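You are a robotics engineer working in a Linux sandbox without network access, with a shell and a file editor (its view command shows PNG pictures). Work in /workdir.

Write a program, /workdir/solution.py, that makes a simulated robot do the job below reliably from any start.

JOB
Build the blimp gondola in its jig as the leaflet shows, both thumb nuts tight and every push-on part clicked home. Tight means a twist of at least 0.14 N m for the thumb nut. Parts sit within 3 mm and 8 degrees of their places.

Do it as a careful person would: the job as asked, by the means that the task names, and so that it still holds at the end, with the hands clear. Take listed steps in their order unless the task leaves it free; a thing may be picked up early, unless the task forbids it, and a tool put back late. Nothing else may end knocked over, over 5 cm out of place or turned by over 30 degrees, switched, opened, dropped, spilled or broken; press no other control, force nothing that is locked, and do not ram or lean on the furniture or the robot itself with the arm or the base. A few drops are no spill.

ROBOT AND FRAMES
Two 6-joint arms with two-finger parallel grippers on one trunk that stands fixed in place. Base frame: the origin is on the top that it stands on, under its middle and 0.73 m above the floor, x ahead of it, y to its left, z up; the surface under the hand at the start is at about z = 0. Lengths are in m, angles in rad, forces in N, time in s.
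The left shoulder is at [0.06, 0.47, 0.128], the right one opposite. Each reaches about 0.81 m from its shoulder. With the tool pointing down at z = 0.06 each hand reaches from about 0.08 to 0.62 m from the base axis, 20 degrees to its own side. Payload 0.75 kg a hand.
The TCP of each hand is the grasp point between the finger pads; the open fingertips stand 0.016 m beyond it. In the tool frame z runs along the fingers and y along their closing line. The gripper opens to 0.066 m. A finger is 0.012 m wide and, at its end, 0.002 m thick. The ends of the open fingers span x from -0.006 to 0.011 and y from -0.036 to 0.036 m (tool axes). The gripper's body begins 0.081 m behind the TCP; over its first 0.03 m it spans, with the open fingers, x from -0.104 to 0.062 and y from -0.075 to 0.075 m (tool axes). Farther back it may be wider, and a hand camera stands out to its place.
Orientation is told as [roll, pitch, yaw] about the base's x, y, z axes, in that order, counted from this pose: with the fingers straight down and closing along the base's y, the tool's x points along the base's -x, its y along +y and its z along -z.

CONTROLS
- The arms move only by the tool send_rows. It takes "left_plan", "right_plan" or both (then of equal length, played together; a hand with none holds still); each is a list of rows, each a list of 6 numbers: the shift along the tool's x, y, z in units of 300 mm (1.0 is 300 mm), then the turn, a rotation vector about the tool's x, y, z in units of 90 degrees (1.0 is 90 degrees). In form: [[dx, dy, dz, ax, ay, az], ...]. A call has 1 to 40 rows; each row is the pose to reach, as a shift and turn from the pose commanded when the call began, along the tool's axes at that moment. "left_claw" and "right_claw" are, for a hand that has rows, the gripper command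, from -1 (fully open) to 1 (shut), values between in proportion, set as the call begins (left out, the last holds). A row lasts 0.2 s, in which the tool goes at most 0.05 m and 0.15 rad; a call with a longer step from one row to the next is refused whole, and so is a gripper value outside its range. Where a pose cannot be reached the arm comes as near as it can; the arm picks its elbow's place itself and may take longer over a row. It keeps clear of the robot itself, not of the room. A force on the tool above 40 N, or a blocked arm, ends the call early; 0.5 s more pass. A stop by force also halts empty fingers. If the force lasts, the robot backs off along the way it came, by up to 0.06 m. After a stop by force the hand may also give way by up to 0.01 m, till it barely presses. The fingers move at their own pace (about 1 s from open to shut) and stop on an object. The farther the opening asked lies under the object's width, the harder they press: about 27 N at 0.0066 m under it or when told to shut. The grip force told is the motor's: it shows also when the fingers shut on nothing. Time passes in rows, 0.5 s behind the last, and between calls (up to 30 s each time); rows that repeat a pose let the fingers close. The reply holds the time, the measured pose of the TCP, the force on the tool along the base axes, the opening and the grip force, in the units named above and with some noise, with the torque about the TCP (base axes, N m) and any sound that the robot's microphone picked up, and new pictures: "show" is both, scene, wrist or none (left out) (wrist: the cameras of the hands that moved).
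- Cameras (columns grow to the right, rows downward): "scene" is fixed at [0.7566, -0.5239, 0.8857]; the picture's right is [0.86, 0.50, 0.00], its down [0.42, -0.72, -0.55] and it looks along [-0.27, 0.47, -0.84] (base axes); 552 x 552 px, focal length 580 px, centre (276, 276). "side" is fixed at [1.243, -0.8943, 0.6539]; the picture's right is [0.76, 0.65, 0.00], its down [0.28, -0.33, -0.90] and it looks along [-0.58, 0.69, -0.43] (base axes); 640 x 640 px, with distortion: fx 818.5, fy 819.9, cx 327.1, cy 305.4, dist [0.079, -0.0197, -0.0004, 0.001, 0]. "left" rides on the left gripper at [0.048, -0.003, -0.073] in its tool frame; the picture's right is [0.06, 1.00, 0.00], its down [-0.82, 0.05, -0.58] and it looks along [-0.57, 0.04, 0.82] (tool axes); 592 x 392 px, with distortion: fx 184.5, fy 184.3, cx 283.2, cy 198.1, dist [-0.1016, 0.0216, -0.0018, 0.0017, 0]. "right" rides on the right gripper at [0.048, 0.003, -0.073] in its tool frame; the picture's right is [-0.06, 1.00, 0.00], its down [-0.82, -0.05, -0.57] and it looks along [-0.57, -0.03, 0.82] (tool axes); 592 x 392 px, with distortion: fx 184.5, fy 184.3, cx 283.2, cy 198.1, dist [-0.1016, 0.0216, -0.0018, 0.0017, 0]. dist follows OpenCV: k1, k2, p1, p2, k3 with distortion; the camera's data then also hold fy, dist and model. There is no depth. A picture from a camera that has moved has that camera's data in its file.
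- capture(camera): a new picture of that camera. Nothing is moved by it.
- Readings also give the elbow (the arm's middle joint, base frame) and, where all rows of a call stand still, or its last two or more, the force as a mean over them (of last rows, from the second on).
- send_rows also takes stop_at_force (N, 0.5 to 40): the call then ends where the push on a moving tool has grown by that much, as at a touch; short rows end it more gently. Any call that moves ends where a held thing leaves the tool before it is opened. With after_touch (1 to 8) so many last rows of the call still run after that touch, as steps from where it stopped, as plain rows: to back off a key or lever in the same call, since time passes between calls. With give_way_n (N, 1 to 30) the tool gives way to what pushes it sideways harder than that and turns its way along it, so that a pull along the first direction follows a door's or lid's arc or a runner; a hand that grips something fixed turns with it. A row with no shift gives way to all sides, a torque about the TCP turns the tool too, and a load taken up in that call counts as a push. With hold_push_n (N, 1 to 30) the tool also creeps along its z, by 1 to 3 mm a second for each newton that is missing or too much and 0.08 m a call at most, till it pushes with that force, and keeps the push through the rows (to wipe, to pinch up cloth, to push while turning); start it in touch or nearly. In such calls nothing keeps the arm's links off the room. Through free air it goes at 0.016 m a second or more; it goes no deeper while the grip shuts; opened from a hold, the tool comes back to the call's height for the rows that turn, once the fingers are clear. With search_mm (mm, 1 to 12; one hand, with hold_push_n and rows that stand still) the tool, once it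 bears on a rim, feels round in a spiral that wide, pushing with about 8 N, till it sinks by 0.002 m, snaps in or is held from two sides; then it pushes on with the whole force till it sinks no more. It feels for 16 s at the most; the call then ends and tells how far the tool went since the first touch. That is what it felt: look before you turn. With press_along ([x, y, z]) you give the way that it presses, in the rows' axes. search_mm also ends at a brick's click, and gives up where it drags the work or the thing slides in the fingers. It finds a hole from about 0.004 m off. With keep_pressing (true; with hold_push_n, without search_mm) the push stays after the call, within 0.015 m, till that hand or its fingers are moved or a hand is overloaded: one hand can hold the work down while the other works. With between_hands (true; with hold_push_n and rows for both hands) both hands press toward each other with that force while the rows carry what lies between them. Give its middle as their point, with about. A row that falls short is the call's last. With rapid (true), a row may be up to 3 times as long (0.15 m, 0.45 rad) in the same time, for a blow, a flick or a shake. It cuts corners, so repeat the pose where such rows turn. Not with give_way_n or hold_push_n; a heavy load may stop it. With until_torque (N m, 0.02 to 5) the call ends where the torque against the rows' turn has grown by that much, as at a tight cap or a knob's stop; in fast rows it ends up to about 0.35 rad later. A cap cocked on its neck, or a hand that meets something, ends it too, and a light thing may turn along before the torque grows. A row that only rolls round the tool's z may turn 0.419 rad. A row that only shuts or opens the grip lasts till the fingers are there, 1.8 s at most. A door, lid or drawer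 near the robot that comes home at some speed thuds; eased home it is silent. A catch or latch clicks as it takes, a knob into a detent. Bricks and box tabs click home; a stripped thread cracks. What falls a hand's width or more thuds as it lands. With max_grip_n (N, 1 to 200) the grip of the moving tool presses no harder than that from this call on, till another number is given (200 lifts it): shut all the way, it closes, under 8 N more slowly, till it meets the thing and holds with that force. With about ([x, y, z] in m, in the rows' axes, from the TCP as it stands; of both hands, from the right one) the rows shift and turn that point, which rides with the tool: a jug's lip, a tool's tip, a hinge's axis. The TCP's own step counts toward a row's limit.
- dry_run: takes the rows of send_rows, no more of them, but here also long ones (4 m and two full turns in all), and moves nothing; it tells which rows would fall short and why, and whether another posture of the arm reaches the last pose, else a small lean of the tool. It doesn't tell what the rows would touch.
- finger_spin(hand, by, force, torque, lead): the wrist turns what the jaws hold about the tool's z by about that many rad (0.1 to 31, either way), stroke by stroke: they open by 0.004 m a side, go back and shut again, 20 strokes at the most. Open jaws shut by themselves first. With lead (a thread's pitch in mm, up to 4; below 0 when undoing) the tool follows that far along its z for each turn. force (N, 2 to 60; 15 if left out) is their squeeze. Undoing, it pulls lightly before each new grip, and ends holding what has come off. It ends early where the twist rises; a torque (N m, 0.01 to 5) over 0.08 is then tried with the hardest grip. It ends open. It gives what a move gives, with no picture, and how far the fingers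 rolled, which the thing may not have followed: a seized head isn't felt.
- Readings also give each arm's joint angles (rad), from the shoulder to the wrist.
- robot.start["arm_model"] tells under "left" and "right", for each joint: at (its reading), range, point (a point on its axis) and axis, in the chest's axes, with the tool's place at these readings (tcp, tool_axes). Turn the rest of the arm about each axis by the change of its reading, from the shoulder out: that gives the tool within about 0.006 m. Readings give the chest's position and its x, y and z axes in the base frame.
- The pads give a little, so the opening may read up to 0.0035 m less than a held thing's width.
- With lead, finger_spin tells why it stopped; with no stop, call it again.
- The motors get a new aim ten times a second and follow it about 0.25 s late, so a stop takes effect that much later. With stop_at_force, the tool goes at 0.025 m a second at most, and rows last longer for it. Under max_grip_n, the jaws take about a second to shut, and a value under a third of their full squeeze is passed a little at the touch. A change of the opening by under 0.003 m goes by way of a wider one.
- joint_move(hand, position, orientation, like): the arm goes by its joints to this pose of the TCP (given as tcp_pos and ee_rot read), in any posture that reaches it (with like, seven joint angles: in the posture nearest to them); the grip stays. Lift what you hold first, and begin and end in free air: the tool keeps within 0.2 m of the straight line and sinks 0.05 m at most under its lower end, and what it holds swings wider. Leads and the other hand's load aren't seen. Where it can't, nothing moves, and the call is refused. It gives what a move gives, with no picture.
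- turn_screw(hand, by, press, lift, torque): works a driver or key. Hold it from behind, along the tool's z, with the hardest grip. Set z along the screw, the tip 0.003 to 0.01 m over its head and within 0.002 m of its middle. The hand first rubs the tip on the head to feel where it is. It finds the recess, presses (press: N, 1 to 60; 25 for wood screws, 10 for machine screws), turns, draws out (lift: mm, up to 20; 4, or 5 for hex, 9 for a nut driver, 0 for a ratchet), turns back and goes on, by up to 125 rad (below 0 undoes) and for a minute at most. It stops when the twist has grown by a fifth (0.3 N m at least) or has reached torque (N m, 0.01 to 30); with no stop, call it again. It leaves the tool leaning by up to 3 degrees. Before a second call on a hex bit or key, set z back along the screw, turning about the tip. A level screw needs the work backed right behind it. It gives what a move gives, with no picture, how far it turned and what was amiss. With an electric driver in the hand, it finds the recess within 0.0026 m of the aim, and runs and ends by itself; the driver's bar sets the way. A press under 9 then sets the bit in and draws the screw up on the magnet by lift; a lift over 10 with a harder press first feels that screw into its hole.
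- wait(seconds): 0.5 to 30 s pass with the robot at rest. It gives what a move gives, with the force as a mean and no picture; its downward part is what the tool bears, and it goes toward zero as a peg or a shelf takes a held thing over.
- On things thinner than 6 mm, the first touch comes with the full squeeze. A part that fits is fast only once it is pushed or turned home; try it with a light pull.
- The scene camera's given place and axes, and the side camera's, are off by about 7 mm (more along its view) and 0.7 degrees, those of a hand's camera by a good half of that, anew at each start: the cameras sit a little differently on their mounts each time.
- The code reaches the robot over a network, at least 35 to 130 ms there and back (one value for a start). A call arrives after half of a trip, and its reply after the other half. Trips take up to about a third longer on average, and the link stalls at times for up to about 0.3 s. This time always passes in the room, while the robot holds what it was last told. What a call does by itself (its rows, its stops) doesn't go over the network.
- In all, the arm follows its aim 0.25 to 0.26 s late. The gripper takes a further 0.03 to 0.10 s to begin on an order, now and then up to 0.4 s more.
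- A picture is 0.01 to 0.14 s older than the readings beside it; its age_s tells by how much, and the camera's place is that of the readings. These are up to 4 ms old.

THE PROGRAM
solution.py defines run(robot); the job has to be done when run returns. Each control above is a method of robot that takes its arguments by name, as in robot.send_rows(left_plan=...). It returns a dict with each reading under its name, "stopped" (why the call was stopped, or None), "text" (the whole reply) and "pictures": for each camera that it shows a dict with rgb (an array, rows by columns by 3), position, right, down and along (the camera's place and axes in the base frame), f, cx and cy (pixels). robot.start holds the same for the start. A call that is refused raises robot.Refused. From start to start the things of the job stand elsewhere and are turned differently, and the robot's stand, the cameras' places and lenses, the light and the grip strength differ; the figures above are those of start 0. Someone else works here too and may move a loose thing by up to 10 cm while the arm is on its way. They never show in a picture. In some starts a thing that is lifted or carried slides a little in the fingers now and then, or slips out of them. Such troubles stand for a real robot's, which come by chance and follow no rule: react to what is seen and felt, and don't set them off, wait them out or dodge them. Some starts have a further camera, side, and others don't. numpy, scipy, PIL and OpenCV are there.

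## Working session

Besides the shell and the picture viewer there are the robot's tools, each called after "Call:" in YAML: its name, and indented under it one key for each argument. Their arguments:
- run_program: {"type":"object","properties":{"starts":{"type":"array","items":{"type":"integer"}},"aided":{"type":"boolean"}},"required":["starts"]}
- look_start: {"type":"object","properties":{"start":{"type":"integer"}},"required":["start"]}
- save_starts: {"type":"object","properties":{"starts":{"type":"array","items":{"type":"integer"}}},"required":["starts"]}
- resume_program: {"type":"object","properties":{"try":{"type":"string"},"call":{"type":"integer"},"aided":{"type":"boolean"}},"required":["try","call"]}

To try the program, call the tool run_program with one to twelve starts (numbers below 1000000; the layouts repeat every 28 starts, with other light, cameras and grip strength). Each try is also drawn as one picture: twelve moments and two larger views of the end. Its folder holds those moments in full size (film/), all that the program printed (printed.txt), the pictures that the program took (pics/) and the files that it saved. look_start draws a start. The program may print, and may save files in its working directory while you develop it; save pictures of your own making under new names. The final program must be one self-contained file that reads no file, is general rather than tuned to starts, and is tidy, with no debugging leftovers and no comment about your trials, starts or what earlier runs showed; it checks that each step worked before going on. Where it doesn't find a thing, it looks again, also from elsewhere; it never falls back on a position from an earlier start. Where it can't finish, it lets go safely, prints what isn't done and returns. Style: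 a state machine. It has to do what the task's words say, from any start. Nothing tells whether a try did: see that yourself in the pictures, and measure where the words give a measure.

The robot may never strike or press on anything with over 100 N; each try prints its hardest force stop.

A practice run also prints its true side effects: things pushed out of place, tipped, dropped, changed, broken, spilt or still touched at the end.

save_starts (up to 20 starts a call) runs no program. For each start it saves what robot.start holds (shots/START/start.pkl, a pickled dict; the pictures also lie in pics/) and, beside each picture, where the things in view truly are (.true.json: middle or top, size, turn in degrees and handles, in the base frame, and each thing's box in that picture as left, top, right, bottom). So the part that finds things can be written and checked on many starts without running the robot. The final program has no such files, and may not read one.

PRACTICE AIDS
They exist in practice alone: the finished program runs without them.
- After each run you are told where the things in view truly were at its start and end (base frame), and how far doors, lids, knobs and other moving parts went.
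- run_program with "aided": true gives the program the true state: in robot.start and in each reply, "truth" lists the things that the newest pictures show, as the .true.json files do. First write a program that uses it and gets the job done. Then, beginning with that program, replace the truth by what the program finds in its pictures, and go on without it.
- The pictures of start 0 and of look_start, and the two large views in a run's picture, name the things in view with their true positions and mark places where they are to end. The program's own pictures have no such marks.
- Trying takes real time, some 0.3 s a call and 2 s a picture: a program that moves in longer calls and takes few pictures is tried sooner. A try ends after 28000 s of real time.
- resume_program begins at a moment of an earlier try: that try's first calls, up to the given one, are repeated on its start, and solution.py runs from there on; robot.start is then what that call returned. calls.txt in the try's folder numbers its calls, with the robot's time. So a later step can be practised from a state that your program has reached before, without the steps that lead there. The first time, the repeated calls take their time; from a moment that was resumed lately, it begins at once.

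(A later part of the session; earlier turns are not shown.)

```bash
cd /workdir; cat src/m_job.py
```

```text
LOOKOUTS = [(0.44, 0.22, 0.18, -0.9, 0.0), (0.50, 0.16, 0.14, -0.1, 0.3), (0.44, 0.12, 0.15, -1.7, 0.0),
            (0.38, 0.34, 0.15, -1.3, -0.25), (0.36, 0.40, 0.16, 0.0, -0.15), (0.54, 0.38, 0.14, 0.6, 0.15)]

# A part's place on its base and the depth to which it goes in or on, in mm.
Step = collections.namedtuple("Step", "name kind base place depth finish")
STEPS = [
    Step("hull", "hull", "jig", (0, 0, 8), 10, "lay"),
    Step("battery", "battery", "hull", (-24, 0, 20), 10, "lay"),
    Step("port slug", "slug", "hull", (66, 13, 16), 14, "lay"),
    Step("starboard slug", "slug", "hull", (66, -13, 16), 14, "lay"),
    Step("rear spacer", "spacer", "hull", (-66, 0, 30), 27, "lay"),
    Step("front spacer", "spacer", "hull", (18, 0, 30), 27, "lay"),
    Step("boom", "boom", "hull", (40, 0, 22), 8, "push"),
    Step("board", "board", "hull", (-24, 0, 46), 11, "lay"),
    Step("rear nut", "nut", "hull", (-66, 0, 48), 9, "screw"),
    Step("front nut", "nut", "hull", (18, 0, 48), 9, "screw"),
    Step("fin", "fin", "hull", (-99.4, 0, 24), 12, "push"),
    Step("camera", "camera", "hull", (94, 0, 18), 8, "push"),
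    Step("gyro", "gyro", "board", (-14, 0, 2), 8, "push"),
    Step("radio", "radio", "board", (14, 0, 2), 8, "push"),
    Step("green pod", "green pod", "boom", (0, -100, 12), 10, "push"),
    Step("red pod", "red pod", "boom", (0, 100, 12), 10, "push"),
    Step("starboard duct", "duct", "green pod", (0, 0, 14), 17, "lay"),
    Step("port duct", "duct", "red pod", (0, 0, 14), 17, "lay"),
    Step("black propeller", "black propeller", "green pod", (0, 0, 31.5), 9.5, "push"),
    Step("orange propeller", "orange propeller", "red pod", (0, 0, 31.5), 9.5, "push"),
]
# The pushes in N before and after feeling for the hole once more.
PUSHES = {"lay": ([8], [8]), "push": ([7, 11, 15], [15, 19, 23, 27])}
ASIDES = np.array([(0, 0), (0, 0), (0.8, 0), (-0.4, 0.7), (-0.4, -0.7)])
TIGHT, NEAR_SEAT = 0.14, 0.002
MOST_SETBACKS = 10
IN_HAND = np.diag([0.012, 0.025, 0.012, 0.001, 0.0003, 0.001]) ** 2
SLID = np.diag([0.02, 0.08, 0.02, 0.003, 0.0003, 0.003]) ** 2
IN_JIG = np.diag([0.001, 0.001, 0.005, 0.0005, 0.0005, 0.0001]) ** 2
JOGGED = np.diag([0.02, 0.02, 0.015, 0.002, 0.002, 0.002]) ** 2


class Job:
    """The state machine: each state is a method that returns the next one."""

    def __init__(self, robot):
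        self.robot, self.world = robot, World(robot.start)
        self.arms = {hand: Arm(robot, self.world, hand) for hand in HANDS}
        self.mat, self.clutter = np.zeros(MAP_SIZE, bool), np.zeros(MAP_SIZE, np.int16)
        self.steps, self.fitted, self.accessible, self.shunned, self.clues = list(STEPS), {}, set(), [], []
        self.thing = self.move = self.arm = None
        self.fallen = set()
        self.attempts = self.setbacks = 0

    # What is known of the table

    def kit(self):
        parted = any(thing.kind == "stand" for thing in self.world.things)
        return ["jig"] + [step.kind for step in STEPS if step.kind != "fin"] + (["stand", "fin"] if parted else ["fin in stand"])

    def loose(self, kind):
        return [thing for thing in self.world.things if thing.kind == kind and thing not in self.fitted.values()]

    def gondola(self):
        return [thing for name, thing in self.fitted.items() if name != "jig"]

    def goal(self, index=0):
        """The place of the part for one of the steps ahead."""
        places = {name: thing.pose for name, thing in self.fitted.items()}
        for step in self.steps[:index + 1]:
            places[step.name] = places[step.base] @ frame(None, np.array(step.place) * MM)
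        return places[self.steps[index].name]

    def space(self, without=None, ahead=0):
        """The table without one thing, as it will be so many steps ahead."""
        used_up = {step.kind for step in self.steps[:ahead]} - {step.kind for step in self.steps[ahead:]}
        gone = [without] + [thing for kind in used_up for thing in self.loose(kind)]
        bodies = [(thing.shape, thing.pose) for thing in self.world.things if thing.hand is None and thing not in gone]
        bodies += [(SHAPES[step.kind], self.goal(index)) for index, step in enumerate(self.steps[:ahead])]
        return Space(bodies, self.world.leaflet, self.clutter, max([0] + [self.world.where(thing)[1, 3] for thing in self.world.things]))

    def register(self):
        """Books newly found things."""
        for thing in list(self.world.things):
            if thing.kind == "fin in stand":
                thing.become("stand")
                self.world.put_on(Thing("fin"), raised(thing.pose, 0.018), flat_doubt(0.001, 0.02), thing)
            if thing.kind == "jig":
                self.fitted["jig"] = thing

    def look(self, reply):
        """Takes in the working hand's picture and tells how well it shows the part."""
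        world, thing, hand = self.world, self.thing, self.arm.hand
        astray = flat_doubt(0.004, 0.15 * (period(thing.kind) > 0)) + JOGGED * (thing.pose[2, 3] > 0.004)
        roll = np.r_[thing.pose[:3, 2], 0, 0, 0] * 0.35 * ("propeller" in thing.kind)
        suspects = [([thing], SLID + np.outer(roll, roll) if thing.hand else astray), (self.gondola(), JOGGED)]
        before, readings = world.belief(), []
        for glare in (False, True):
            world.believe(before)
            fits = world.observe(hand, View(reply["pictures"][hand], glare), suspects)
            readings.append((fit_of([thing], fits).score, world.belief()))
            if readings[0][0] > 0.3 or not any(PALETTE.index(solid.colour) in GLOSSY for solid in thing.shape.solids):
                break
        score, belief = max(readings, key=lambda reading: reading[0])
        world.believe(belief)
        return score

    def shoot(self, space, hand, joints):
        """Takes a picture with a hand's camera from these joint angles."""
        self.take_turn(hand)
        reply = self.arm.travel(space, joints, FULL_OPENING, show="wrist")
        self.world.observe(hand, View(reply["pictures"][hand]))
        return Shot(hand, reply["pictures"][hand], reply)

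    def shoot_scene(self):
        self.take_turn(None)
        return Shot("scene", self.robot.capture(camera="scene")["pictures"]["scene"], self.world.reading)

    def feel_free(self):
        """After a touch, the part may sit otherwise in the fingers and the gondola otherwise in the jig."""
        self.world.loosen([self.thing], IN_HAND)
        self.world.loosen(self.gondola(), IN_JIG)

    def take_turn(self, hand):
        """Parks every arm but this one."""
        for arm in self.arms.values():
            if arm.hand != hand and np.abs(arm.joints() - PARKED).max() > 0.1:
                self.arm = arm
                arm.travel(self.space(), PARKED)
        self.arm = self.arms.get(hand, self.arm)

    def target(self):
        """Where the held part is to go, turned as the plan has it."""
        if not self.move.final:
            return self.move.target
        goal, spacing = self.goal(), period(self.thing.kind)
        yaw = yaw_of(inverse(goal) @ self.move.target)
        return goal @ flat(0, 0, np.round(yaw / spacing) * spacing if spacing else yaw)

    def over_target(self, height, aside=(0, 0)):
        """The tool's pose when the part is so many mm above and beside its target."""
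        return shifted(self.target(), np.r_[aside, height] * MM) @ inverse(self.thing.pose)

    def offset(self):
        """How far the part is from its target, in mm along the base axes."""
        return (self.world.where(self.thing) - self.target())[:3, 3] / MM

    # The states

    def survey(self):
        """Looks the whole table over, which also shows the errors of arms and cameras."""
        world, view = self.world, View(self.robot.start["pictures"]["scene"])
        world.leaflet = find_leaflet(view, view.told)[1]
        shots = [self.shoot_scene()]
        view = View(shots[0].picture)
        for _, kind, pose in discover(view, view.told, missing(world, self.kit()), world.bodies("scene")):
            world.spot(Thing(kind), pose, "scene", view)
        world.observe("scene", view)
        space = self.space()
        for (hand, side), (x, y, z, heading, lean) in itertools.product(zip(HANDS, (1, -1)), LOOKOUTS):
            goal = solve(hand, aimed((x, side * y, z), side * heading, lean))
            if space.room_for(world.link_balls(hand, goal[None]), forward(hand, goal)[None], *hand_points(FULL_OPENING))[0] == ROOMY:
                shots.append(self.shoot(space, hand, goal))
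        world.leaflet = find_leaflet(view, world.camera("scene", view))[1]
        take_stock(world, shots, self.kit(), list(world.things))
        self.mat, self.clutter = chart(world, shots)
        self.register()
        trace("missing", missing(world, self.kit()))
        return self.search if missing(world, self.kit()) else self.choose

    def search(self):
        """Looks for what is missing: where it was last, where something lies unexplained, then anywhere."""
        world, space = self.world, self.space()
        unexplained = RANDOM.permutation(np.argwhere(self.clutter[110:1230, 220:760]))[:2, ::-1] * MM + MAP_ORIGIN + [0.22, 0.11]
        anywhere = RANDOM.permutation(list(itertools.product((0.36, 0.62), (-0.32, -0.05, 0.2, 0.45)))) + RANDOM.normal(0, 0.02, (8, 2))
        for count, spot in enumerate([*self.clues, *unexplained, *anywhere]):
            lookouts = [plan_lookout(world, space, spot, turn) for turn in RANDOM.normal([-0.8, 0, 0.8], 0.15)]
            shots = [self.shoot(space, hand, joints) for hand, joints in lookouts if joints is not None]
            known = len(world.things)
            take_stock(world, shots + ([self.shoot_scene()] if count == 1 else []), self.kit(), least=0.5, fallen=self.fallen | {"slug"})
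            for thing in world.things[known:]:
                cv2.circle(self.clutter, map_cells(thing.pose[:3, 3]).tolist(), round(thing.shape.radius / MM) + 15, 0, -1)
            self.register()
            trace("searched", spot, len(shots), missing(world, self.kit()))
            if not missing(world, self.kit()):
                break
        else:
            self.setbacks += 3
        self.clues = []
        return self.choose

    def choose(self):
        """Plans the next move: the part for the next step, unless another must first be got out of the way."""
        if not self.steps or self.setbacks > MOST_SETBACKS:
            return self.finish
        step = self.steps[0]
        if "jig" not in self.fitted:
            raise Setback("the jig wasn't found")
        if step.name in self.fitted:
            return self.screw
        plans, parts = self.plans_to_stand_up() or self.plans_to_make_way(), self.loose(step.kind)
        started = [thing for thing in parts if np.linalg.norm((thing.pose - self.goal())[:3, 3]) < 0.02]
        for thing in [] if plans else started or parts:
            space = self.space(thing)
            plans.append((*plan_move(self.world, space, space, thing, [self.goal()], self.mat, self.shunned), thing))
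        cost, move, thing = min(plans, key=lambda plan: plan[0], default=(np.inf, None, None))
        if np.isinf(cost):
            self.clutter //= 2
            raise Setback(f"no {step.kind} was found within reach")
        trace("=== plan", step.name, thing.kind, round(cost, 1), move.hand, move.grasp.hold[:4], round(np.degrees(move.grasp.lean)), move.source[:2, 3] * 1e3, move.target[:2, 3] * 1e3, move.final)
        self.thing, self.move, self.attempts, thing.pose = thing, move, 0, move.source
        return self.approach

    def plans_to_stand_up(self):
        """Plans that set a toppled part upright."""
        spaces = {thing: self.space(thing) for thing in self.world.things if thing.kind in TOPPLED}
        self.fallen |= {upright(thing.kind)[0] for thing in spaces}
        return [(*plan_move(self.world, space, space, thing, righted_places(space, thing, self.mat), self.mat, self.shunned), thing)
                for thing, space in spaces.items()]

    def plans_to_make_way(self):
        """Plans that move a part from where the growing gondola would cut it off from its place."""
        plans = []
        for kind, index in {step.kind: index for index, step in enumerate(self.steps)}.items():
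            for thing in self.loose(kind) if index and kind != "fin" else ():
                if thing not in self.accessible:
                    task, later = (thing, [self.goal(index)], self.mat, self.shunned), self.space(thing, index)
                    waiting = plan_move(self.world, later, later, *task)[0]
                    cost, move = plan_move(self.world, self.space(thing), later, *task) if waiting > 7 else (np.inf, None)
                    if cost + 2.4 < waiting:
                        plans.append((cost, move, thing))
                    elif np.isfinite(waiting):
                        self.accessible.add(thing)
        return plans

    def approach(self):
        """Brings the open hand over the part and makes sure that it is there."""
        thing, grasp = self.thing, self.move.grasp
        self.take_turn(self.move.hand)
        self.world.loosen([thing], flat_doubt(0.001, 0.15 if "propeller" in thing.kind else 0.02 * (period(thing.kind) > 0)))
        hover = self.world.joints_for(self.arm.hand, raised(thing.pose @ grasp.tool, HOVER))
        seen = self.look(self.arm.travel(self.space(), hover, grasp.opening, show="wrist"))
        if seen > 0.1:
            close = np.clip(thing.shape.high[2] - grasp.hold.z * MM + 0.003, 0.008, 0.025)
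            seen = self.look(self.arm.glide(raised(thing.pose @ grasp.tool, close), show="wrist"))
        if seen <= 0.1:
            raise Setback(f"the {thing.kind} isn't where it was")
        return self.grip

    def grip(self):
        """Takes hold of the part and lifts it."""
        arm, thing, grasp = self.arm, self.thing, self.move.grasp
        tool = thing.pose @ grasp.tool
        arm.glide(raised(tool, 0.003))
        for _ in range(3):
            if arm.miss(tool)[1] > 0.008:
                raise Setback(f"the fingers didn't come down beside the {thing.kind}")
            arm.glide(tool)
            trace("grip miss", np.array(arm.miss(tool)) * 1e3)
            if max(arm.miss(tool)) < 0.0013:
                break
        slip = twist_between(np.eye(4), inverse(tool) @ arm.tool()) * [0, 1, 0, 1, 0, 1]
        arm.set_fingers(0.0)
        if not arm.holds(grasp.width):
            raise Setback(f"the fingers closed to {arm.width():.4f} m on the {thing.kind}")
        kind, lie = upright(thing.kind)
        thing.become(kind)
        self.move = self.move._replace(source=self.move.source @ lie, target=self.move.target @ lie)
        self.world.put(thing, inverse(grasp.tool @ nudged(np.eye(4), slip)) @ lie, IN_HAND, arm.hand)
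        before = thing.pose  # dev
        self.look(arm.glide(raised(arm.tool(), HOVER), show="wrist"))
        trace("in hand change", twist_between(before, thing.pose) * [57, 57, 57, 1e3, 1e3, 1e3])
        return self.carry

    def carry(self):
        """Brings the part over its target."""
        depth = self.steps[0].depth if self.move.final else 0
        hover = self.world.joints_for(self.arm.hand, self.over_target(depth + 22))
        reply = self.arm.travel(self.space(), hover, show="wrist")
        if not self.arm.holds(self.move.grasp.width):
            raise Setback(f"the {self.thing.kind} has left the fingers")
        self.world.loosen([self.thing], IN_HAND / 4)
        self.look(reply)
        trace("hover", self.offset())
        return self.insert if self.move.final else self.set_down

    def set_down(self):
        """Puts the part down for a new grasp."""
        arm, thing = self.arm, self.thing
        arm.glide(self.over_target(4))
        arm.glide(self.over_target(-2), free=False)
        arm.relax()
        trace("on mat", self.offset())
        held = self.world.where(thing)
        arm.open_from(self.move.grasp.width, self.move.grasp.opening)
        if thing.kind in self.fallen:
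            return self.look_anew
        self.world.put(thing, flat(*held[:2, 3], yaw_of(held), self.target()[2, 3]), flat_doubt(0.002, 0.03 * (period(thing.kind) > 0)))
        self.look(arm.glide(raised(arm.tool(), HOVER + 0.005), show="wrist"))
        return self.choose

    def look_anew(self):
        """Leaves a part that has had a fall, to find out afresh which way up it lies now."""
        self.clues = [apply(self.world.where(self.thing), self.thing.shape.centre)[:2]] * 2
        self.world.forget(self.thing)
        self.thing, self.move, self.setbacks = None, None, self.setbacks + 1
        self.arm.glide(raised(self.arm.tool(), HOVER + 0.005))
        return self.search

    def insert(self):
        """Lines the part up over its place and gets it started there."""
        arm, step = self.arm, self.steps[0]
        if self.attempts == len(ASIDES):
            raise Setback(f"the {step.name} didn't go in")
        aside, self.attempts, arm.heard = ASIDES[self.attempts], self.attempts + 1, ""
        self.look(arm.glide(self.over_target(step.depth + 6), show="wrist"))
        trace("near", self.offset())
        for _ in range(3):
            arm.glide(self.over_target(step.depth + 2.5, aside))
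            trace("nearer", self.offset())
            if np.linalg.norm(self.offset()[:2] - aside) < 0.8:
                break
        arm.glide(self.over_target(step.depth - 4.5, aside), step=0.003, free=False)
        trace("entering", self.offset())
        for coax in (arm.press, arm.search):
            if self.offset()[2] > step.depth - 2.5:
                coax(6)
                trace(coax.__name__, self.offset())
                if not arm.anchored:
                    self.feel_free()
                    self.look(arm.relax(show="wrist"))
                    trace("seen", self.offset())
        if self.offset()[2] > step.depth - 2.5:
            return self.insert
        return self.release if step.finish == "screw" else self.seat

    def seat(self):
        """Pushes the part home, and no harder than it takes."""
        arm, step = self.arm, self.steps[0]

        def home():
            return "snap" in arm.heard if step.finish == "push" else self.offset()[2] < 1.5

        def push(forces):
            for force in forces:
                if not home() and self.offset()[2] > -3 and np.hypot(*self.offset()[:2]) < 4:
                    arm.press(force)
                    trace("pressed", force, self.offset())

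        arm.glide(self.over_target(-1), step=0.004, free=False)
        trace("down", self.offset())
        if step.finish == "lay":
            arm.press(5)
        push(PUSHES[step.finish][0])
        on_rim = not home() and self.offset()[2] > max(2.5, step.depth - 7) and not arm.search(6)
        trace("on rim", on_rim, self.offset())
        push(() if on_rim else PUSHES[step.finish][1])
        self.feel_free()
        self.look(arm.relax(show="wrist"))
        trace("seen", self.offset())
        return self.release if home() or step.finish == "lay" and self.offset()[2] < 2.5 else self.insert

    def release(self):
        """Lets go of the part in the gondola and makes sure that it stays there."""
        arm, step, thing, grasp = self.arm, self.steps[0], self.thing, self.move.grasp
        height = self.offset()[2] * (step.finish == "screw")
        arm.relax()
        arm.open_from(grasp.width, grasp.release)
        doubt = np.diag([0.004, 0.004, 0.01 * (period(thing.kind) > 0), 0.0005, 0.0005, 0.0007]) ** 2
        pose = self.target() if period(thing.kind) else self.goal()
        self.world.put_on(thing, raised(pose, height * MM), doubt, self.fitted[step.base])
        seen = self.look(arm.glide(raised(arm.tool(), HOVER + 0.005), show="wrist"))
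        trace("released", self.offset(), seen)
        if step.finish != "push" and np.linalg.norm(self.offset() - height * UP) > 2.8:
            raise Setback(f"the {step.name} didn't stay in its place")
        self.fitted[step.name] = thing
        return self.screw if step.finish == "screw" else self.next_step

    def screw(self):
        """Runs the nut down stroke by stroke, turning the hand about the stud, till several grips have felt it tight."""
        nut = self.thing
        cost, hand, grasp, yaws = plan_strokes(self.world, self.space(nut), self.goal())
        trace("=== strokes", round(cost, 1), hand, grasp.hold.z, round(np.degrees(grasp.lean)), np.degrees(yaws[[0, -1]]))
        if np.isinf(cost):
            raise Setback("no hand can turn the nut")
        self.take_turn(hand)
        arm, twists, turns, heights, tight = self.arm, collections.defaultdict(list), [0.0], [], 0

        def height():
            return (nut.pose - self.goal())[2, 3]

        def stroke(lower=0.0):
            return [raised(self.goal(), height() - lower) @ flat(0, 0, yaw) @ grasp.tool for yaw in yaws]

        def turn_to(end):
            """One piece of a stroke: the twist beyond the arm's own friction, and how far the hand was dragged aside."""
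            before = arm.tool() - stroke()[end - 2]
            reply = arm.sweep(stroke(0.001)[end - 1:end + 1])
            lever = (arm.tool() - self.goal())[:3, 3]
            twists[end].append((reply[hand + "_torque"] + np.cross(lever, reply[hand + "_wrist_force"]))[2])
            self.truth = [(t["yaw"], t["centre"][2]) for t in reply.get("truth", []) if "nut" in t["name"]]  # dev
            return twists[end][-1] - np.median(twists[end][:5]), np.linalg.norm((arm.tool() - stroke()[end] - before)[:2, 3])

        arm.travel(self.space(), self.world.joints_for(hand, raised(stroke()[0], 0.025)), grasp.opening)
        while tight < 3:
            if turns[-1] > 12:
                raise Setback("the nut doesn't get tight")
            self.world.loosen([nut], np.diag([0, 0, 0, 0, 0, 0.0007]) ** 2)
            if len(turns) % 2:
                self.world.loosen(self.gondola(), IN_JIG)
                self.look(arm.glide(stroke()[0], show="wrist"))
            heights.append(height())
            if height() < NEAR_SEAT and np.interp(turns[-1] - 2, turns, heights, left=1.0) - height() < 0.0005:
                trace("nut has stopped sinking")
                break
            arm.set_fingers(0.0)
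            if not arm.holds(grasp.width):
                raise Setback(f"the fingers closed to {arm.width():.4f} m on the nut")
            felt = []  # dev
            for end in range(2, len(yaws), 2):
                twist, dragged = turn_to(end)
                felt.append(f"{twist:.2f}/{dragged * 1e3:.1f}")  # dev
                if height() < NEAR_SEAT and (twist >= TIGHT or dragged > 0.0025):
                    tight += twist >= TIGHT
                    break
            turns.append(turns[-1] + (yaws[0] - yaws[end]) / (2 * np.pi))
            trace("stroke", len(heights), "height", round(height() * 1e3, 2), "turns", round(turns[-1], 2), *felt, "tight", tight, self.truth)
            arm.set_fingers(grasp.opening)
            arm.sweep(stroke()[end::-1], rapid=True)
        self.look(arm.glide(raised(arm.tool(), HOVER), show="wrist"))
        trace("screwed", height() * 1e3)
        return self.next_step

    def next_step(self):
        self.steps.pop(0)
        self.shunned, self.setbacks, self.thing, self.move = [], 0, None, None
        return self.choose

    def recover(self):
        """Gets the hand clear. A part that it still holds goes back to where it lay; one that has gone is looked for."""
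        arm, thing, move, world = self.arm, self.thing, self.move, self.world
        self.shunned += [move] if move else []
        if thing is not None and thing.hand and arm.holds(move.grasp.width):
            arm.glide(raised(arm.tool(), 0.03))
            self.move = move._replace(target=move.source, final=False)
            return self.carry
        lost = thing is not None and thing.hand is not None
        if lost:
            self.clues = [arm.tool()[:2, 3], move.source[:2, 3]]
            self.fallen |= {thing.kind} & {kind for kind, _ in TOPPLED.values()}
            world.forget(thing)
        if arm.tool()[2, 3] < 0.14:
            arm.set_fingers(move.grasp.opening if move else FULL_OPENING)
            reply = arm.glide(raised(arm.tool(), 0.03), show="wrist")
            if thing in world.things and self.look(reply) < 0.2:
                self.clues = [thing.pose[:2, 3]] * 2
                for gone in [thing] + self.loose("stand") * (thing.kind == "fin"):
                    world.forget(gone)
        if thing not in world.things:
            self.fitted = {name: other for name, other in self.fitted.items() if other is not thing}
            self.thing = self.move = None
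        if not self.mat.any():
            return self.survey
        return self.search if missing(world, self.kit()) else self.choose

    def let_go(self):
        """Opens the hand as low as it gets, when nothing else has helped."""
        with contextlib.suppress(Setback):
            if self.arm.load():
                self.arm.glide(raised(self.arm.tool(), -self.world.where(self.thing)[2, 3]), free=False, stop_at_force=12)
        self.arm.set_fingers(FULL_OPENING)
        self.arm.glide(raised(self.arm.tool(), HOVER))
        return self.finish

    def finish(self):
        self.take_turn(None)

    def advance(self, state):
        """Runs one state and returns the next."""
        try:
            return state()
        except (Setback, self.robot.Refused) as setback:
            print(f"Setback: {setback}.")
            trace("SETBACK", setback)
            self.setbacks += 1
            if state in (self.let_go, self.finish):
                return None
            return self.recover if self.setbacks <= MOST_SETBACKS + 2 else self.let_go


def run(robot):
    job = Job(robot)
    state = job.survey
    while state is not None:
        state = job.advance(state)
    print("Not done: " + ", ".join(step.name for step in job.steps) if job.steps else "The gondola is built.")
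```

```bash
cd /workdir; cat src/_head.py src/a_geometry.py src/c_shapes.py src/f_finding.py
```

```text
"""Builds the blimp gondola in its jig."""

import collections
import contextlib
import copy
import itertools

import cv2
import numpy as np
from scipy.optimize import linear_sum_assignment
from scipy.spatial import ConvexHull
from scipy.spatial.transform import Rotation
MM = 0.001
UP = np.array([0.0, 0.0, 1.0])
TOOL_DOWN = np.diag([-1.0, 1.0, -1.0])


def unit(v):
    v = np.asarray(v, float)
    return v / np.maximum(np.linalg.norm(v, axis=-1, keepdims=True), 1e-12)


def wrap(angle):
    return (angle + np.pi) % (2 * np.pi) - np.pi


def turn(vector):
    """Rotation matrix of a rotation vector."""
    return cv2.Rodrigues(np.asarray(vector, float))[0]


def turn_of(matrix):
    """Rotation vector of a rotation matrix."""
    return Rotation.from_matrix(matrix[:3, :3]).as_rotvec()


def rot_x(a):
    c, s = np.cos(a), np.sin(a)
    return np.array([[1, 0, 0], [0, c, -s], [0, s, c]])


def rot_y(a):
    c, s = np.cos(a), np.sin(a)
    return np.array([[c, 0, s], [0, 1, 0], [-s, 0, c]])


def rot_z(a):
    c, s = np.cos(a), np.sin(a)
    return np.array([[c, -s, 0], [s, c, 0], [0, 0, 1]])


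def frame(rotation=None, position=(0, 0, 0)):
    pose = np.eye(4)
    if rotation is not None:
        pose[:3, :3] = rotation
    pose[:3, 3] = position
    return pose


def flat(x, y, yaw=0.0, z=0.0):
    """Pose of something that stands upright."""
    return frame(rot_z(yaw), (x, y, z))


def inverse(pose):
    return frame(pose[:3, :3].T, -pose[:3, :3].T @ pose[:3, 3])


def apply(pose, points):
    return np.asarray(points, float) @ pose[:3, :3].T + pose[:3, 3]


def shifted(pose, shift):
    return frame(pose[:3, :3], pose[:3, 3] + shift)


def raised(pose, height):
    return shifted(pose, UP * height)


def nudged(pose, twist):
    """The pose turned about its own origin and shifted; twist is (turn, shift) in base axes."""
    return frame(turn(twist[:3]) @ pose[:3, :3], pose[:3, 3] + twist[3:])


def twist_between(a, b):
    return np.r_[turn_of(b[:3, :3] @ a[:3, :3].T), b[:3, 3] - a[:3, 3]]


def yaw_of(pose):
    return np.arctan2(pose[1, 0], pose[0, 0])


def tilt_of(pose):
    return np.arccos(np.clip(pose[2, 2], -1, 1))
COLOURS = {
    "mat": (85, 120, 92), "unknown": (90, 90, 90), "paper": (135, 135, 138), "wood": (175, 145, 108),
    "white": (205, 205, 212), "black": (48, 48, 56), "steel": (135, 135, 138), "orange": (225, 115, 40),
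    "yellow": (225, 200, 45), "brass": (120, 100, 30), "purple": (95, 55, 165), "board": (28, 105, 62),
    "green": (32, 130, 72), "red": (170, 42, 42), "pink": (215, 95, 170), "blue": (35, 90, 190),
    "grey": (115, 120, 140), "glare": (160, 185, 180),
}
SIDES = (-1, 1)


def pod(colour):
    return Shape(rod(12, (0, 14), colour), rod(9, (14, 31), colour), rod(7.5, (31, 31.5), "steel"),
                 rod(2, (31.5, 41), "steel"))


def propeller(colour):
    rim = [(6 * np.sin(a), 14.8 + 9 * np.cos(a), skin) for a in np.arange(16) * np.pi / 8 for skin in (-0.25, 0.25)]
    blade = rim @ rot_y(0.44).T + [0, 0, 3.9]
    return Shape(lathe([(7, 0), (7, 15), (6.3, 18), (4.4, 20.5), (1.5, 22)], colour),
                 *[Solid(blade * [s, s, 1], colour) for s in SIDES])


def fin(root):
    return Solid([(x, y, root + z) for x, z in ((-15, 0), (15, 0), (-33, 52), (-14, 52)) for y in (-3, 3)], "red")


def finger(side):
    """A finger in the tool's axes, with its tip's inner face at y = 0."""
    def slab(*levels):
        return Solid([(x, side * y, z) for z, xs, ys in levels for x in xs for y in ys], "unknown")

    return Shape(slab((16.5, (-3, 7.7), (-0.3, 2)), (-28, (-19, 21), (3.5, 22))),
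                 slab((-24, (-18, 22), (3.3, 19)), (-32, (-24, 29), (4, 25)), (-44, (-29, 30), (5, 28)),
                      (-66, (-21, 24), (7, 28))))


STAND = box((-28, 28), (-25, 25), (0, 18), "wood")
SHAPES = {
    "jig": Shape(
        box((-120, 120), (-50, 50), (0, 8), "wood"), box((24, 56), (-115, 115), (0, 8), "wood"),
        Solid([(x, y, z) for x, y in ((104, -22), (104, 22), (118, 0)) for z in (8, 8.2)], "orange"),
        *[box((29, 51), (s * 89, s * 111), (8, 30), "wood") for s in SIDES],
        *[box(xs, (s * 29, s * 37), (8, 18), "wood") for s in SIDES for xs in ((-89, -59), (59, 89))],
        *[box(xs, (s * 20, s * 29), (8, 18), "wood") for s in SIDES for xs in ((-89, -81), (81, 89))],
        *[rod(4, (8, 9.5), "steel", (e * 108, s * 40)) for s in SIDES for e in SIDES]),
    "hull": Shape(
        box((-80, 80), (-28, 28), (0, 30), "white", [
            box((-55.5, 7.5), (-17.5, 17.5), (20, 30)), box((33.6, 46.4), (-28, 28), (22, 30)),
            *[rod(7.3, (16, 30), at=(66, s * 13)) for s in SIDES]]),
        box((-116, -80), (-12, 12), (0, 24), "white", [box((-111.8, -87), (-3.5, 3.5), (10, 24))]),
        box((80, 106), (-15, 15), (0, 18), "orange"), box((90, 98), (-4, 4), (18, 26), "black"),
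        *[rod(2.5, (30, 57), "steel", (x, 0)) for x in (-66, 18)]),
    "battery": Shape(box((-30.4, 30.4), (-16.4, 16.4), (0, 20), "purple"), box((-13.5, 13.5), (-14, 14), (20, 20.1), "white")),
    "slug": Shape(lathe([(6, 0), (7, 1), (7, 29), (6, 30)], "brass")),
    "spacer": Shape(rod(7, (0, 16), "black", cuts=[rod(3.2, (0, 16))])),
    "nut": Shape(rod(11, (0, 12), "yellow", cuts=[rod(3, (0, 12))])),
    "board": Shape(
        box((-54, 54), (-25, 25), (0, 2), "board", [rod(3.5, (0, 2), at=(s * 42, 0)) for s in SIDES]),
        *[box((-26, 26), (s * 20, s * 25), (2, 9), "black") for s in SIDES],
        box((12, 16), (-8, 8), (2, 10), "blue"), box((-16, -12), (-8, 8), (2, 10), "pink"),
        box((-52, -44), (14, 23), (2, 5), "white"), box((44, 52), (-23, -14), (2, 5), "steel"),
        *[box((e * x, e * (x + 2.5)), (s * 16, s * 20), (2, 2.6), "black")
          for x in (30.75, 35.75) for s in SIDES for e in SIDES]),
    "boom": Shape(
        box((-6, 6), (-88, 88), (0, 12), "black"),
        *[box((-9, 9), (s * 29, s * 34), (0, 14), "black") for s in SIDES],
        box((-12, 12), (88, 112), (0, 12), "red"), box((-12, 12), (-112, -88), (0, 12), "green"),
        *[rod(4, (12, 22), "steel", (0, s * 100)) for s in SIDES]),
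    "duct": Shape(rod(29, (0, 27), "white", cuts=[rod(27, (0, 27))]),
                  rod(13, (0, 8), "white", cuts=[rod(9.4, (0, 8))])),
    "red pod": pod("red"), "green pod": pod("green"),
    "orange propeller": propeller("orange"), "black propeller": propeller("black"),
    "gyro": Shape(box((-7.9, 7.9), (-12.9, 12.9), (0.1, 21.9), "pink")),
    "radio": Shape(box((-7.9, 7.9), (-12.9, 12.9), (0.1, 21.9), "blue")),
    "camera": Shape(box((-9.9, 9.9), (-11.9, 11.9), (0.1, 25.9), "grey"),
                    Solid([(x, 7 * np.cos(a), 17 + 7 * np.sin(a)) for x in (10, 16)
                           for a in np.arange(24) * np.pi / 12], "black")),
    "fin": Shape(fin(0)), "stand": Shape(STAND), "fin in stand": Shape(STAND, fin(18)),
    "leaflet": Shape(Solid([(x - back, y, z) for x, z in ((0, 0), (-132, 272)) for y in (-212, 212) for back in (0, 3)], "paper")),
}
# Half the length and width of the socket under a part that looks much the same whichever way up it is.
SOCKETS = {"gyro": (2, 8), "radio": (2, 8), "camera": (4, 4)}
FINGERS = [finger(side) for side in SIDES]


def tipped(kind, rotation):
    """The pose of a part that lies on the table's origin, turned like this."""
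    corners = np.vstack([solid.corners for solid in SHAPES[kind].solids]) @ rotation.T
    return frame(rotation, np.r_[-(corners.min(0) + corners.max(0))[:2] / 2, -corners[:, 2].min()])


# The ways in which parts may come to lie: turned about the vertical and then tipped over, by so many degrees.
TUMBLES = [("on its side", 0, 90, ("slug", "spacer", "nut", "gyro", "radio", "black propeller", "orange propeller")),
           ("on its side", 0, 100, ("green pod", "red pod")),
           ("on its right", 90, 90, ("gyro", "radio", "camera")),
           ("on its left", -90, 90, ("camera",)),
           ("on its back", 180, 90, ("camera",)),
           ("upside down", 180, 180, ("gyro", "radio", "camera"))]
# A toppled part counts as a kind of its own: what it is when upright, and how that lies in its new axes.
TOPPLED = {f"{kind} {way}": (kind, tipped(kind, rot_y(np.radians(pitch)) @ rot_z(np.radians(yaw))))
           for way, yaw, pitch, kinds in TUMBLES for kind in kinds}
SHAPES.update({name: Shape(*[solid.moved(pose) for solid in SHAPES[kind].solids]) for name, (kind, pose) in TOPPLED.items()})


def upright(kind):
    """The kind that a thing is when it stands, and the pose of that in the thing's axes."""
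    return TOPPLED.get(kind, (kind, np.eye(4)))
CONTRASTS = TINTS - TINTS[0]
TURNS = {"slug": 0, "spacer": 0, "nut": 0, "duct": 0, "red pod": 0, "green pod": 0, "battery": np.pi, "gyro": np.pi,
         "radio": np.pi, "black propeller": np.pi, "orange propeller": np.pi, "slug on its side": np.pi,
         "spacer on its side": np.pi, "nut on its side": np.pi, "gyro upside down": np.pi, "radio upside down": np.pi}
RANDOM = np.random.default_rng(0)


def period(kind):
    """The turn after which a thing looks the same again; 0 for a round one."""
    return TURNS.get(kind, 2 * np.pi)


def on_grid(view, camera, height, cell):
    """A grid over the table at a height: its places, their pixels, and which are in the picture."""
    places = np.dstack(np.meshgrid(np.arange(0.18, 0.8, cell), np.arange(-0.62, 0.66, cell), height))
    pixels = view.project(camera, places)
    sight = places - camera[:3, 3]
    far = np.linalg.norm(sight, axis=2)
    return places, pixels, view.inside(pixels, 2) & (sight @ camera[:3, 2] > 0.45 * far) & (far < view.focal[0] / 380)


def off_mat(view, camera):
    """How each pixel's tint differs from that of the mat round about it."""
    if view.off_mat is None:
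        tints = view.tints(0.5)
        _, pixels, seen = on_grid(view, camera, 0.0, 0.01)
        hues = sample(tints, pixels)[seen][:, 1:]
        hue = TINTS[0, 1:]
        for spread in (0.15, 0.1, 0.08):
            hue = np.average(hues, 0, np.exp(-((hues - hue) ** 2).sum(1) / spread ** 2) + 1e-9)
        weight = np.exp(-((tints[..., 1:] - hue) ** 2).sum(2, keepdims=True) / 0.1 ** 2).astype(np.float32) + 1e-9
        weighted = np.dstack([tints * weight, weight])
        local = cv2.GaussianBlur(weighted, (0, 0), 7) + 0.02 * weighted.mean((0, 1))
        view.off_mat = tints - local[..., :3] / local[..., 3:]
    return view.off_mat


def foreign(differences):
    """Near 1 for pixels that are not mat, near 0 for the mat and its shadows."""
    size = (differences ** 2) @ np.float32([0.15, 1, 1])
    return size ** 2 / (size ** 2 + 0.2 ** 4)


def covered(view, camera, bodies):
    """The pixels that the bodies take up."""
    mask = np.zeros(view.rgb.shape[:2], np.uint8)
    for shape, pose in bodies:
        for solid in shape.solids:
            corners = apply(pose, solid.corners)
            if ((corners - camera[:3, 3]) @ camera[:3, 2] > 0.01).all():
                cv2.fillConvexPoly(mask, cv2.convexHull(np.round(view.project(camera, corners)).astype(np.int32)), 1)
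    return mask


def grown(mask, radius):
    size = 2 * int(radius) + 1
    return cv2.dilate(mask, cv2.getStructuringElement(cv2.MORPH_ELLIPSE, (size, size)))


def plan_view(shape, yaw, cell):
    """The contrast to the mat that a thing shows from above, its footprint, and a band of mat round it."""
    fine, blur = cell / 2, 0.3 * np.median(shape.points[:, 2]) + 0.004
    half = int((np.linalg.norm(shape.points[:, :2], axis=1).max() + blur) / cell) + 4
    colours = np.zeros((4 * half + 2,) * 2, np.uint8)
    for solid in sorted(shape.solids, key=lambda solid: solid.corners[:, 2].max()):
        corners = np.round((solid.corners @ rot_z(yaw).T)[:, :2] / fine + 2 * half + 0.5).astype(np.int32)
        cv2.fillConvexPoly(colours, cv2.convexHull(corners), PALETTE.index(solid.colour))
    footprint = np.float32(colours > 0)
    band = grown(footprint, blur / fine + 6) - grown(footprint, blur / fine)
    return [cv2.resize(image, None, fx=0.5, fy=0.5, interpolation=cv2.INTER_AREA)
            for image in (CONTRASTS[colours], footprint, band)]


def candidates(view, camera, kind, known, count):
    """Places on the table that look like a thing, leaving out the pixels that are known."""
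    shape = SHAPES[kind]
    cell = 0.003 if shape.radius < 0.05 else 0.006
    places, pixels, seen = on_grid(view, camera, 0.7 * np.median(shape.points[:, 2]) + 0.002, cell)
    if not seen.any():
        return []
    x, y, width, height = cv2.boundingRect(seen.astype(np.uint8))
    places, pixels, seen = (grid[y:y + height, x:x + width] for grid in (places, pixels, seen))
    image = sample(off_mat(view, camera) * (1 - known[..., None]), pixels) * seen[..., None]
    power, other = (image ** 2).sum(2), foreign(image)
    yaws = np.arange(0, max(period(kind), 1e-3), min(np.pi / 4, 3 * cell / shape.radius))
    scores = []
    for yaw in yaws:
        contrast, footprint, band = plan_view(shape, yaw, cell)
        product = sum(cv2.filter2D(image[..., k], -1, contrast[..., k]) for k in range(3))
        alike = 2 * product / (cv2.filter2D(power, -1, footprint) + (contrast ** 2).sum())
        apart = cv2.filter2D(other, -1, footprint / footprint.sum() - 1.5 * band / band.sum())
        scores.append(0.3 * alike + 0.8 * apart if kind == "duct" else alike + 0.3 * apart)
    best, which = np.max(scores, 0), np.argmax(scores, 0)
    peaks = (best == grown(best, 5)) & (best > max(0.3, 0.5 * best.max())) & seen
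    order = np.argsort(-best[peaks])[:count]
    return [flat(x, y, yaws[k]) for (x, y, _), k in zip(places[peaks][order], which[peaks][order])]


def best_twist(view, edges, rows, points, camera, pivot, covariance, tries):
    """The twist about the pivot, drawn from the covariance, that lays some edge points best on the picture."""
    pixels, slopes = view.slopes(camera, points)
    flow = np.concatenate([np.cross((points - pivot)[:, :, None], slopes, axis=1), slopes], 1)
    mean, spread, score = np.zeros(6), covariance, 0.0
    for share in (1.0, 0.5, 0.3, 0.2):
        wobble = np.sqrt(np.einsum("nik,ij,njk->", flow, spread, flow) / len(rows))
        twists = RANDOM.multivariate_normal(mean, spread, int(tries * share), check_valid="ignore")
        twists[0] = mean
        blur = 0.6 if wobble < 3 else 1.2 if wobble < 6 else 2.5 if wobble < 12 else 4.0
        scores = agreement(view, edges, pixels + np.tensordot(twists, flow, (1, 1)), blur, rows).mean(1)
        elite = twists[np.argsort(-scores)[:10]]
        mean, spread, score = elite[0], 0.7 * np.cov(elite.T) + 0.05 * spread, scores.max()
    return mean, score


def flat_doubt(shift, yaw):
    """Covariance of a thing that stands on a level surface."""
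    return np.diag([1e-4, 1e-4, yaw, shift, shift, 2e-5]) ** 2


def colour_fit(view, camera, body, others):
    """How well the pixels where a body should show have its colours."""
    spots = np.argwhere(covered(view, camera, [body]))[:, ::-1]
    spots = spots[::max(1, len(spots) // 300)]
    if not len(spots):
        return 0.0
    _, _, colour, owner = cast([body] + others, camera[:3, 3], view.rays(camera, spots))
    fits = likeness(off_mat(view, camera)[spots[:, 1], spots[:, 0]], CONTRASTS[colour])[owner == 0]
    return fits.mean() if len(fits) else 0.0


def crowding(view, camera, body, known):
    """The share of the pixels just outside a body that are neither mat nor known."""
    mask = covered(view, camera, [body])
    band = (grown(mask, 5) > grown(mask, 2)) & (known == 0)
    return foreign(off_mat(view, camera)[band]).mean() if band.any() else 0.0


def socket_fit(view, camera, kind, pose, others):
    """1 where a part's underside shows its dark socket, -1 where it shows none, 0 where it can't be seen."""
    kind, lie = upright(kind)
    pose, eye = pose @ lie, camera[:3, 3]
    sight = pose[:3, 3] - eye
    if kind not in SOCKETS or unit(sight) @ pose[:3, 2] < 0.25 or cast(others, eye, unit(sight)[None])[0][0] < np.linalg.norm(sight):
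        return 0.0
    ring = np.array([(x, y, 0) for x in (-1, 0, 1) for y in (-1, 0, 1) if x or y])
    half = np.r_[SOCKETS[kind], 0] * MM
    inner, outer = sample(view.tints(0.5), view.project(camera, apply(pose, [ring * half / 2, ring * (half + 0.0022)])))[..., 0]
    return np.clip((np.quantile(outer, 0.2) - inner.mean()) / 0.06 - 1, -1, 1)


def in_line(camera, shape, pose, bodies):
    """The bodies that may show before or behind a thing."""
    sight = unit(pose[:3, 3] - camera[:3, 3])
    return [(other, place) for other, place in bodies
            if np.linalg.norm(np.cross(apply(place, other.centre) - camera[:3, 3], sight)) < other.radius + 2 * shape.radius]


def match(view, camera, kind, pose, others, known, shift=0.005):
    """The pose near a guess at which a standing thing fits the picture best, and how well (0 to 1)."""
    shape = SHAPES[kind]
    others = in_line(camera, shape, pose, others)

    def refined(guess, scale):
        edges = Edges(view, camera, [(shape, guess)] + others, [0], spacing=3 if shape.radius < 0.05 else 6)
        rows = np.flatnonzero(edges.clear)
        if len(rows) < 6:
            return 0.0, guess
        doubt = flat_doubt(shift * scale, scale * min(0.25, shift / shape.radius) * (period(kind) > 0))
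        twist, score = best_twist(view, edges, rows, edges.places([guess])[rows], camera, guess[:3, 3], doubt, 200)
        return score, nudged(guess, twist * [0, 0, 1, 1, 1, 0])

    def rated(score, guess):
        return (score + colour_fit(view, camera, (shape, guess), others)) / 2, guess

    first, pose = refined(pose, 1.0)
    if first < 0.15:
        return 0.0, pose
    step = np.pi if shape.radius > 0.05 else np.pi / 4
    turned = [refined(pose @ flat(0, 0, yaw), 0.7) for yaw in np.arange(step, period(kind) - 0.1, step)]
    likely = sorted([(first, pose)] + turned, key=lambda pair: -pair[0])[:3]
    score, pose = max((rated(*refined(guess, 0.3)) for _, guess in likely), key=lambda pair: pair[0])
    return score - 0.6 * crowding(view, camera, (shape, pose), known), pose


def discover(view, camera, kinds, bodies):
    """Finds things of these kinds among the known bodies: a list of score, kind and pose."""
    found, kinds, bodies = [], list(kinds), list(bodies)
    for smallest, least in ((0.07, 0.45), (0.0, 0.62), (0.0, 0.4)):
        known = grown(covered(view, camera, bodies), 1)
        offers = [(*match(view, camera, kind, pose, bodies, known), kind)
                  for kind in sorted(set(kinds)) if SHAPES[kind].radius > smallest
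                  for pose in candidates(view, camera, kind, known, kinds.count(kind) + 3)]
        for score, pose, kind in sorted(offers, key=lambda offer: -offer[0]):
            mask = covered(view, camera, [(SHAPES[kind], pose)]) > 0
            if score > least and kind in kinds and known[mask].mean() < 0.5:
                found.append((score, kind, pose))
                kinds.remove(kind)
                bodies.append((SHAPES[kind], pose))
                known[mask] = 1
    return found


def find_leaflet(view, camera):
    """The pose of the leaflet's lower edge: paper behind it, mat before it and beyond its ends."""
    along = np.linspace(-0.205, 0.205, 21)
    paper = [(-0.485 * z, y, z) for z in (0.008, 0.04) for y in np.r_[along, 3 * [-0.205, 0.205]]]
    mat = [(x, y, 0) for x in (0.008, 0.02) for y in along] + [(0, s * y, 0) for s in SIDES for y in np.linspace(0.22, 0.25, 6)]
    points, signs = np.array(paper + mat), np.r_[np.ones(len(paper)), -np.ones(len(mat))]
    other = cv2.GaussianBlur(foreign(off_mat(view, camera)), (0, 0), 1.5) - 0.5
    places = RANDOM.uniform([0.15, -0.3, -0.7], [0.5, 0.35, 0.7], (20000, 3))
    for spread in (1.0, 0.5, 0.25, 0.1, 0.0):
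        c, s = np.cos(places[:, 2:]), np.sin(places[:, 2:])
        pixels = view.project(camera, np.dstack([places[:, :1] + c * points[:, 0] - s * points[:, 1],
                                                 places[:, 1:2] + s * points[:, 0] + c * points[:, 1],
                                                 0 * c + points[:, 2]]))
        scores = (sample(other, pixels) * view.inside(pixels) * signs).mean(1)
        places = places[np.argsort(-scores)[:20]].repeat(50, 0) + RANDOM.normal(0, [0.006, 0.03, 0.04], (1000, 3)) * spread
    return 2 * scores.max(), flat(*places[0])
```

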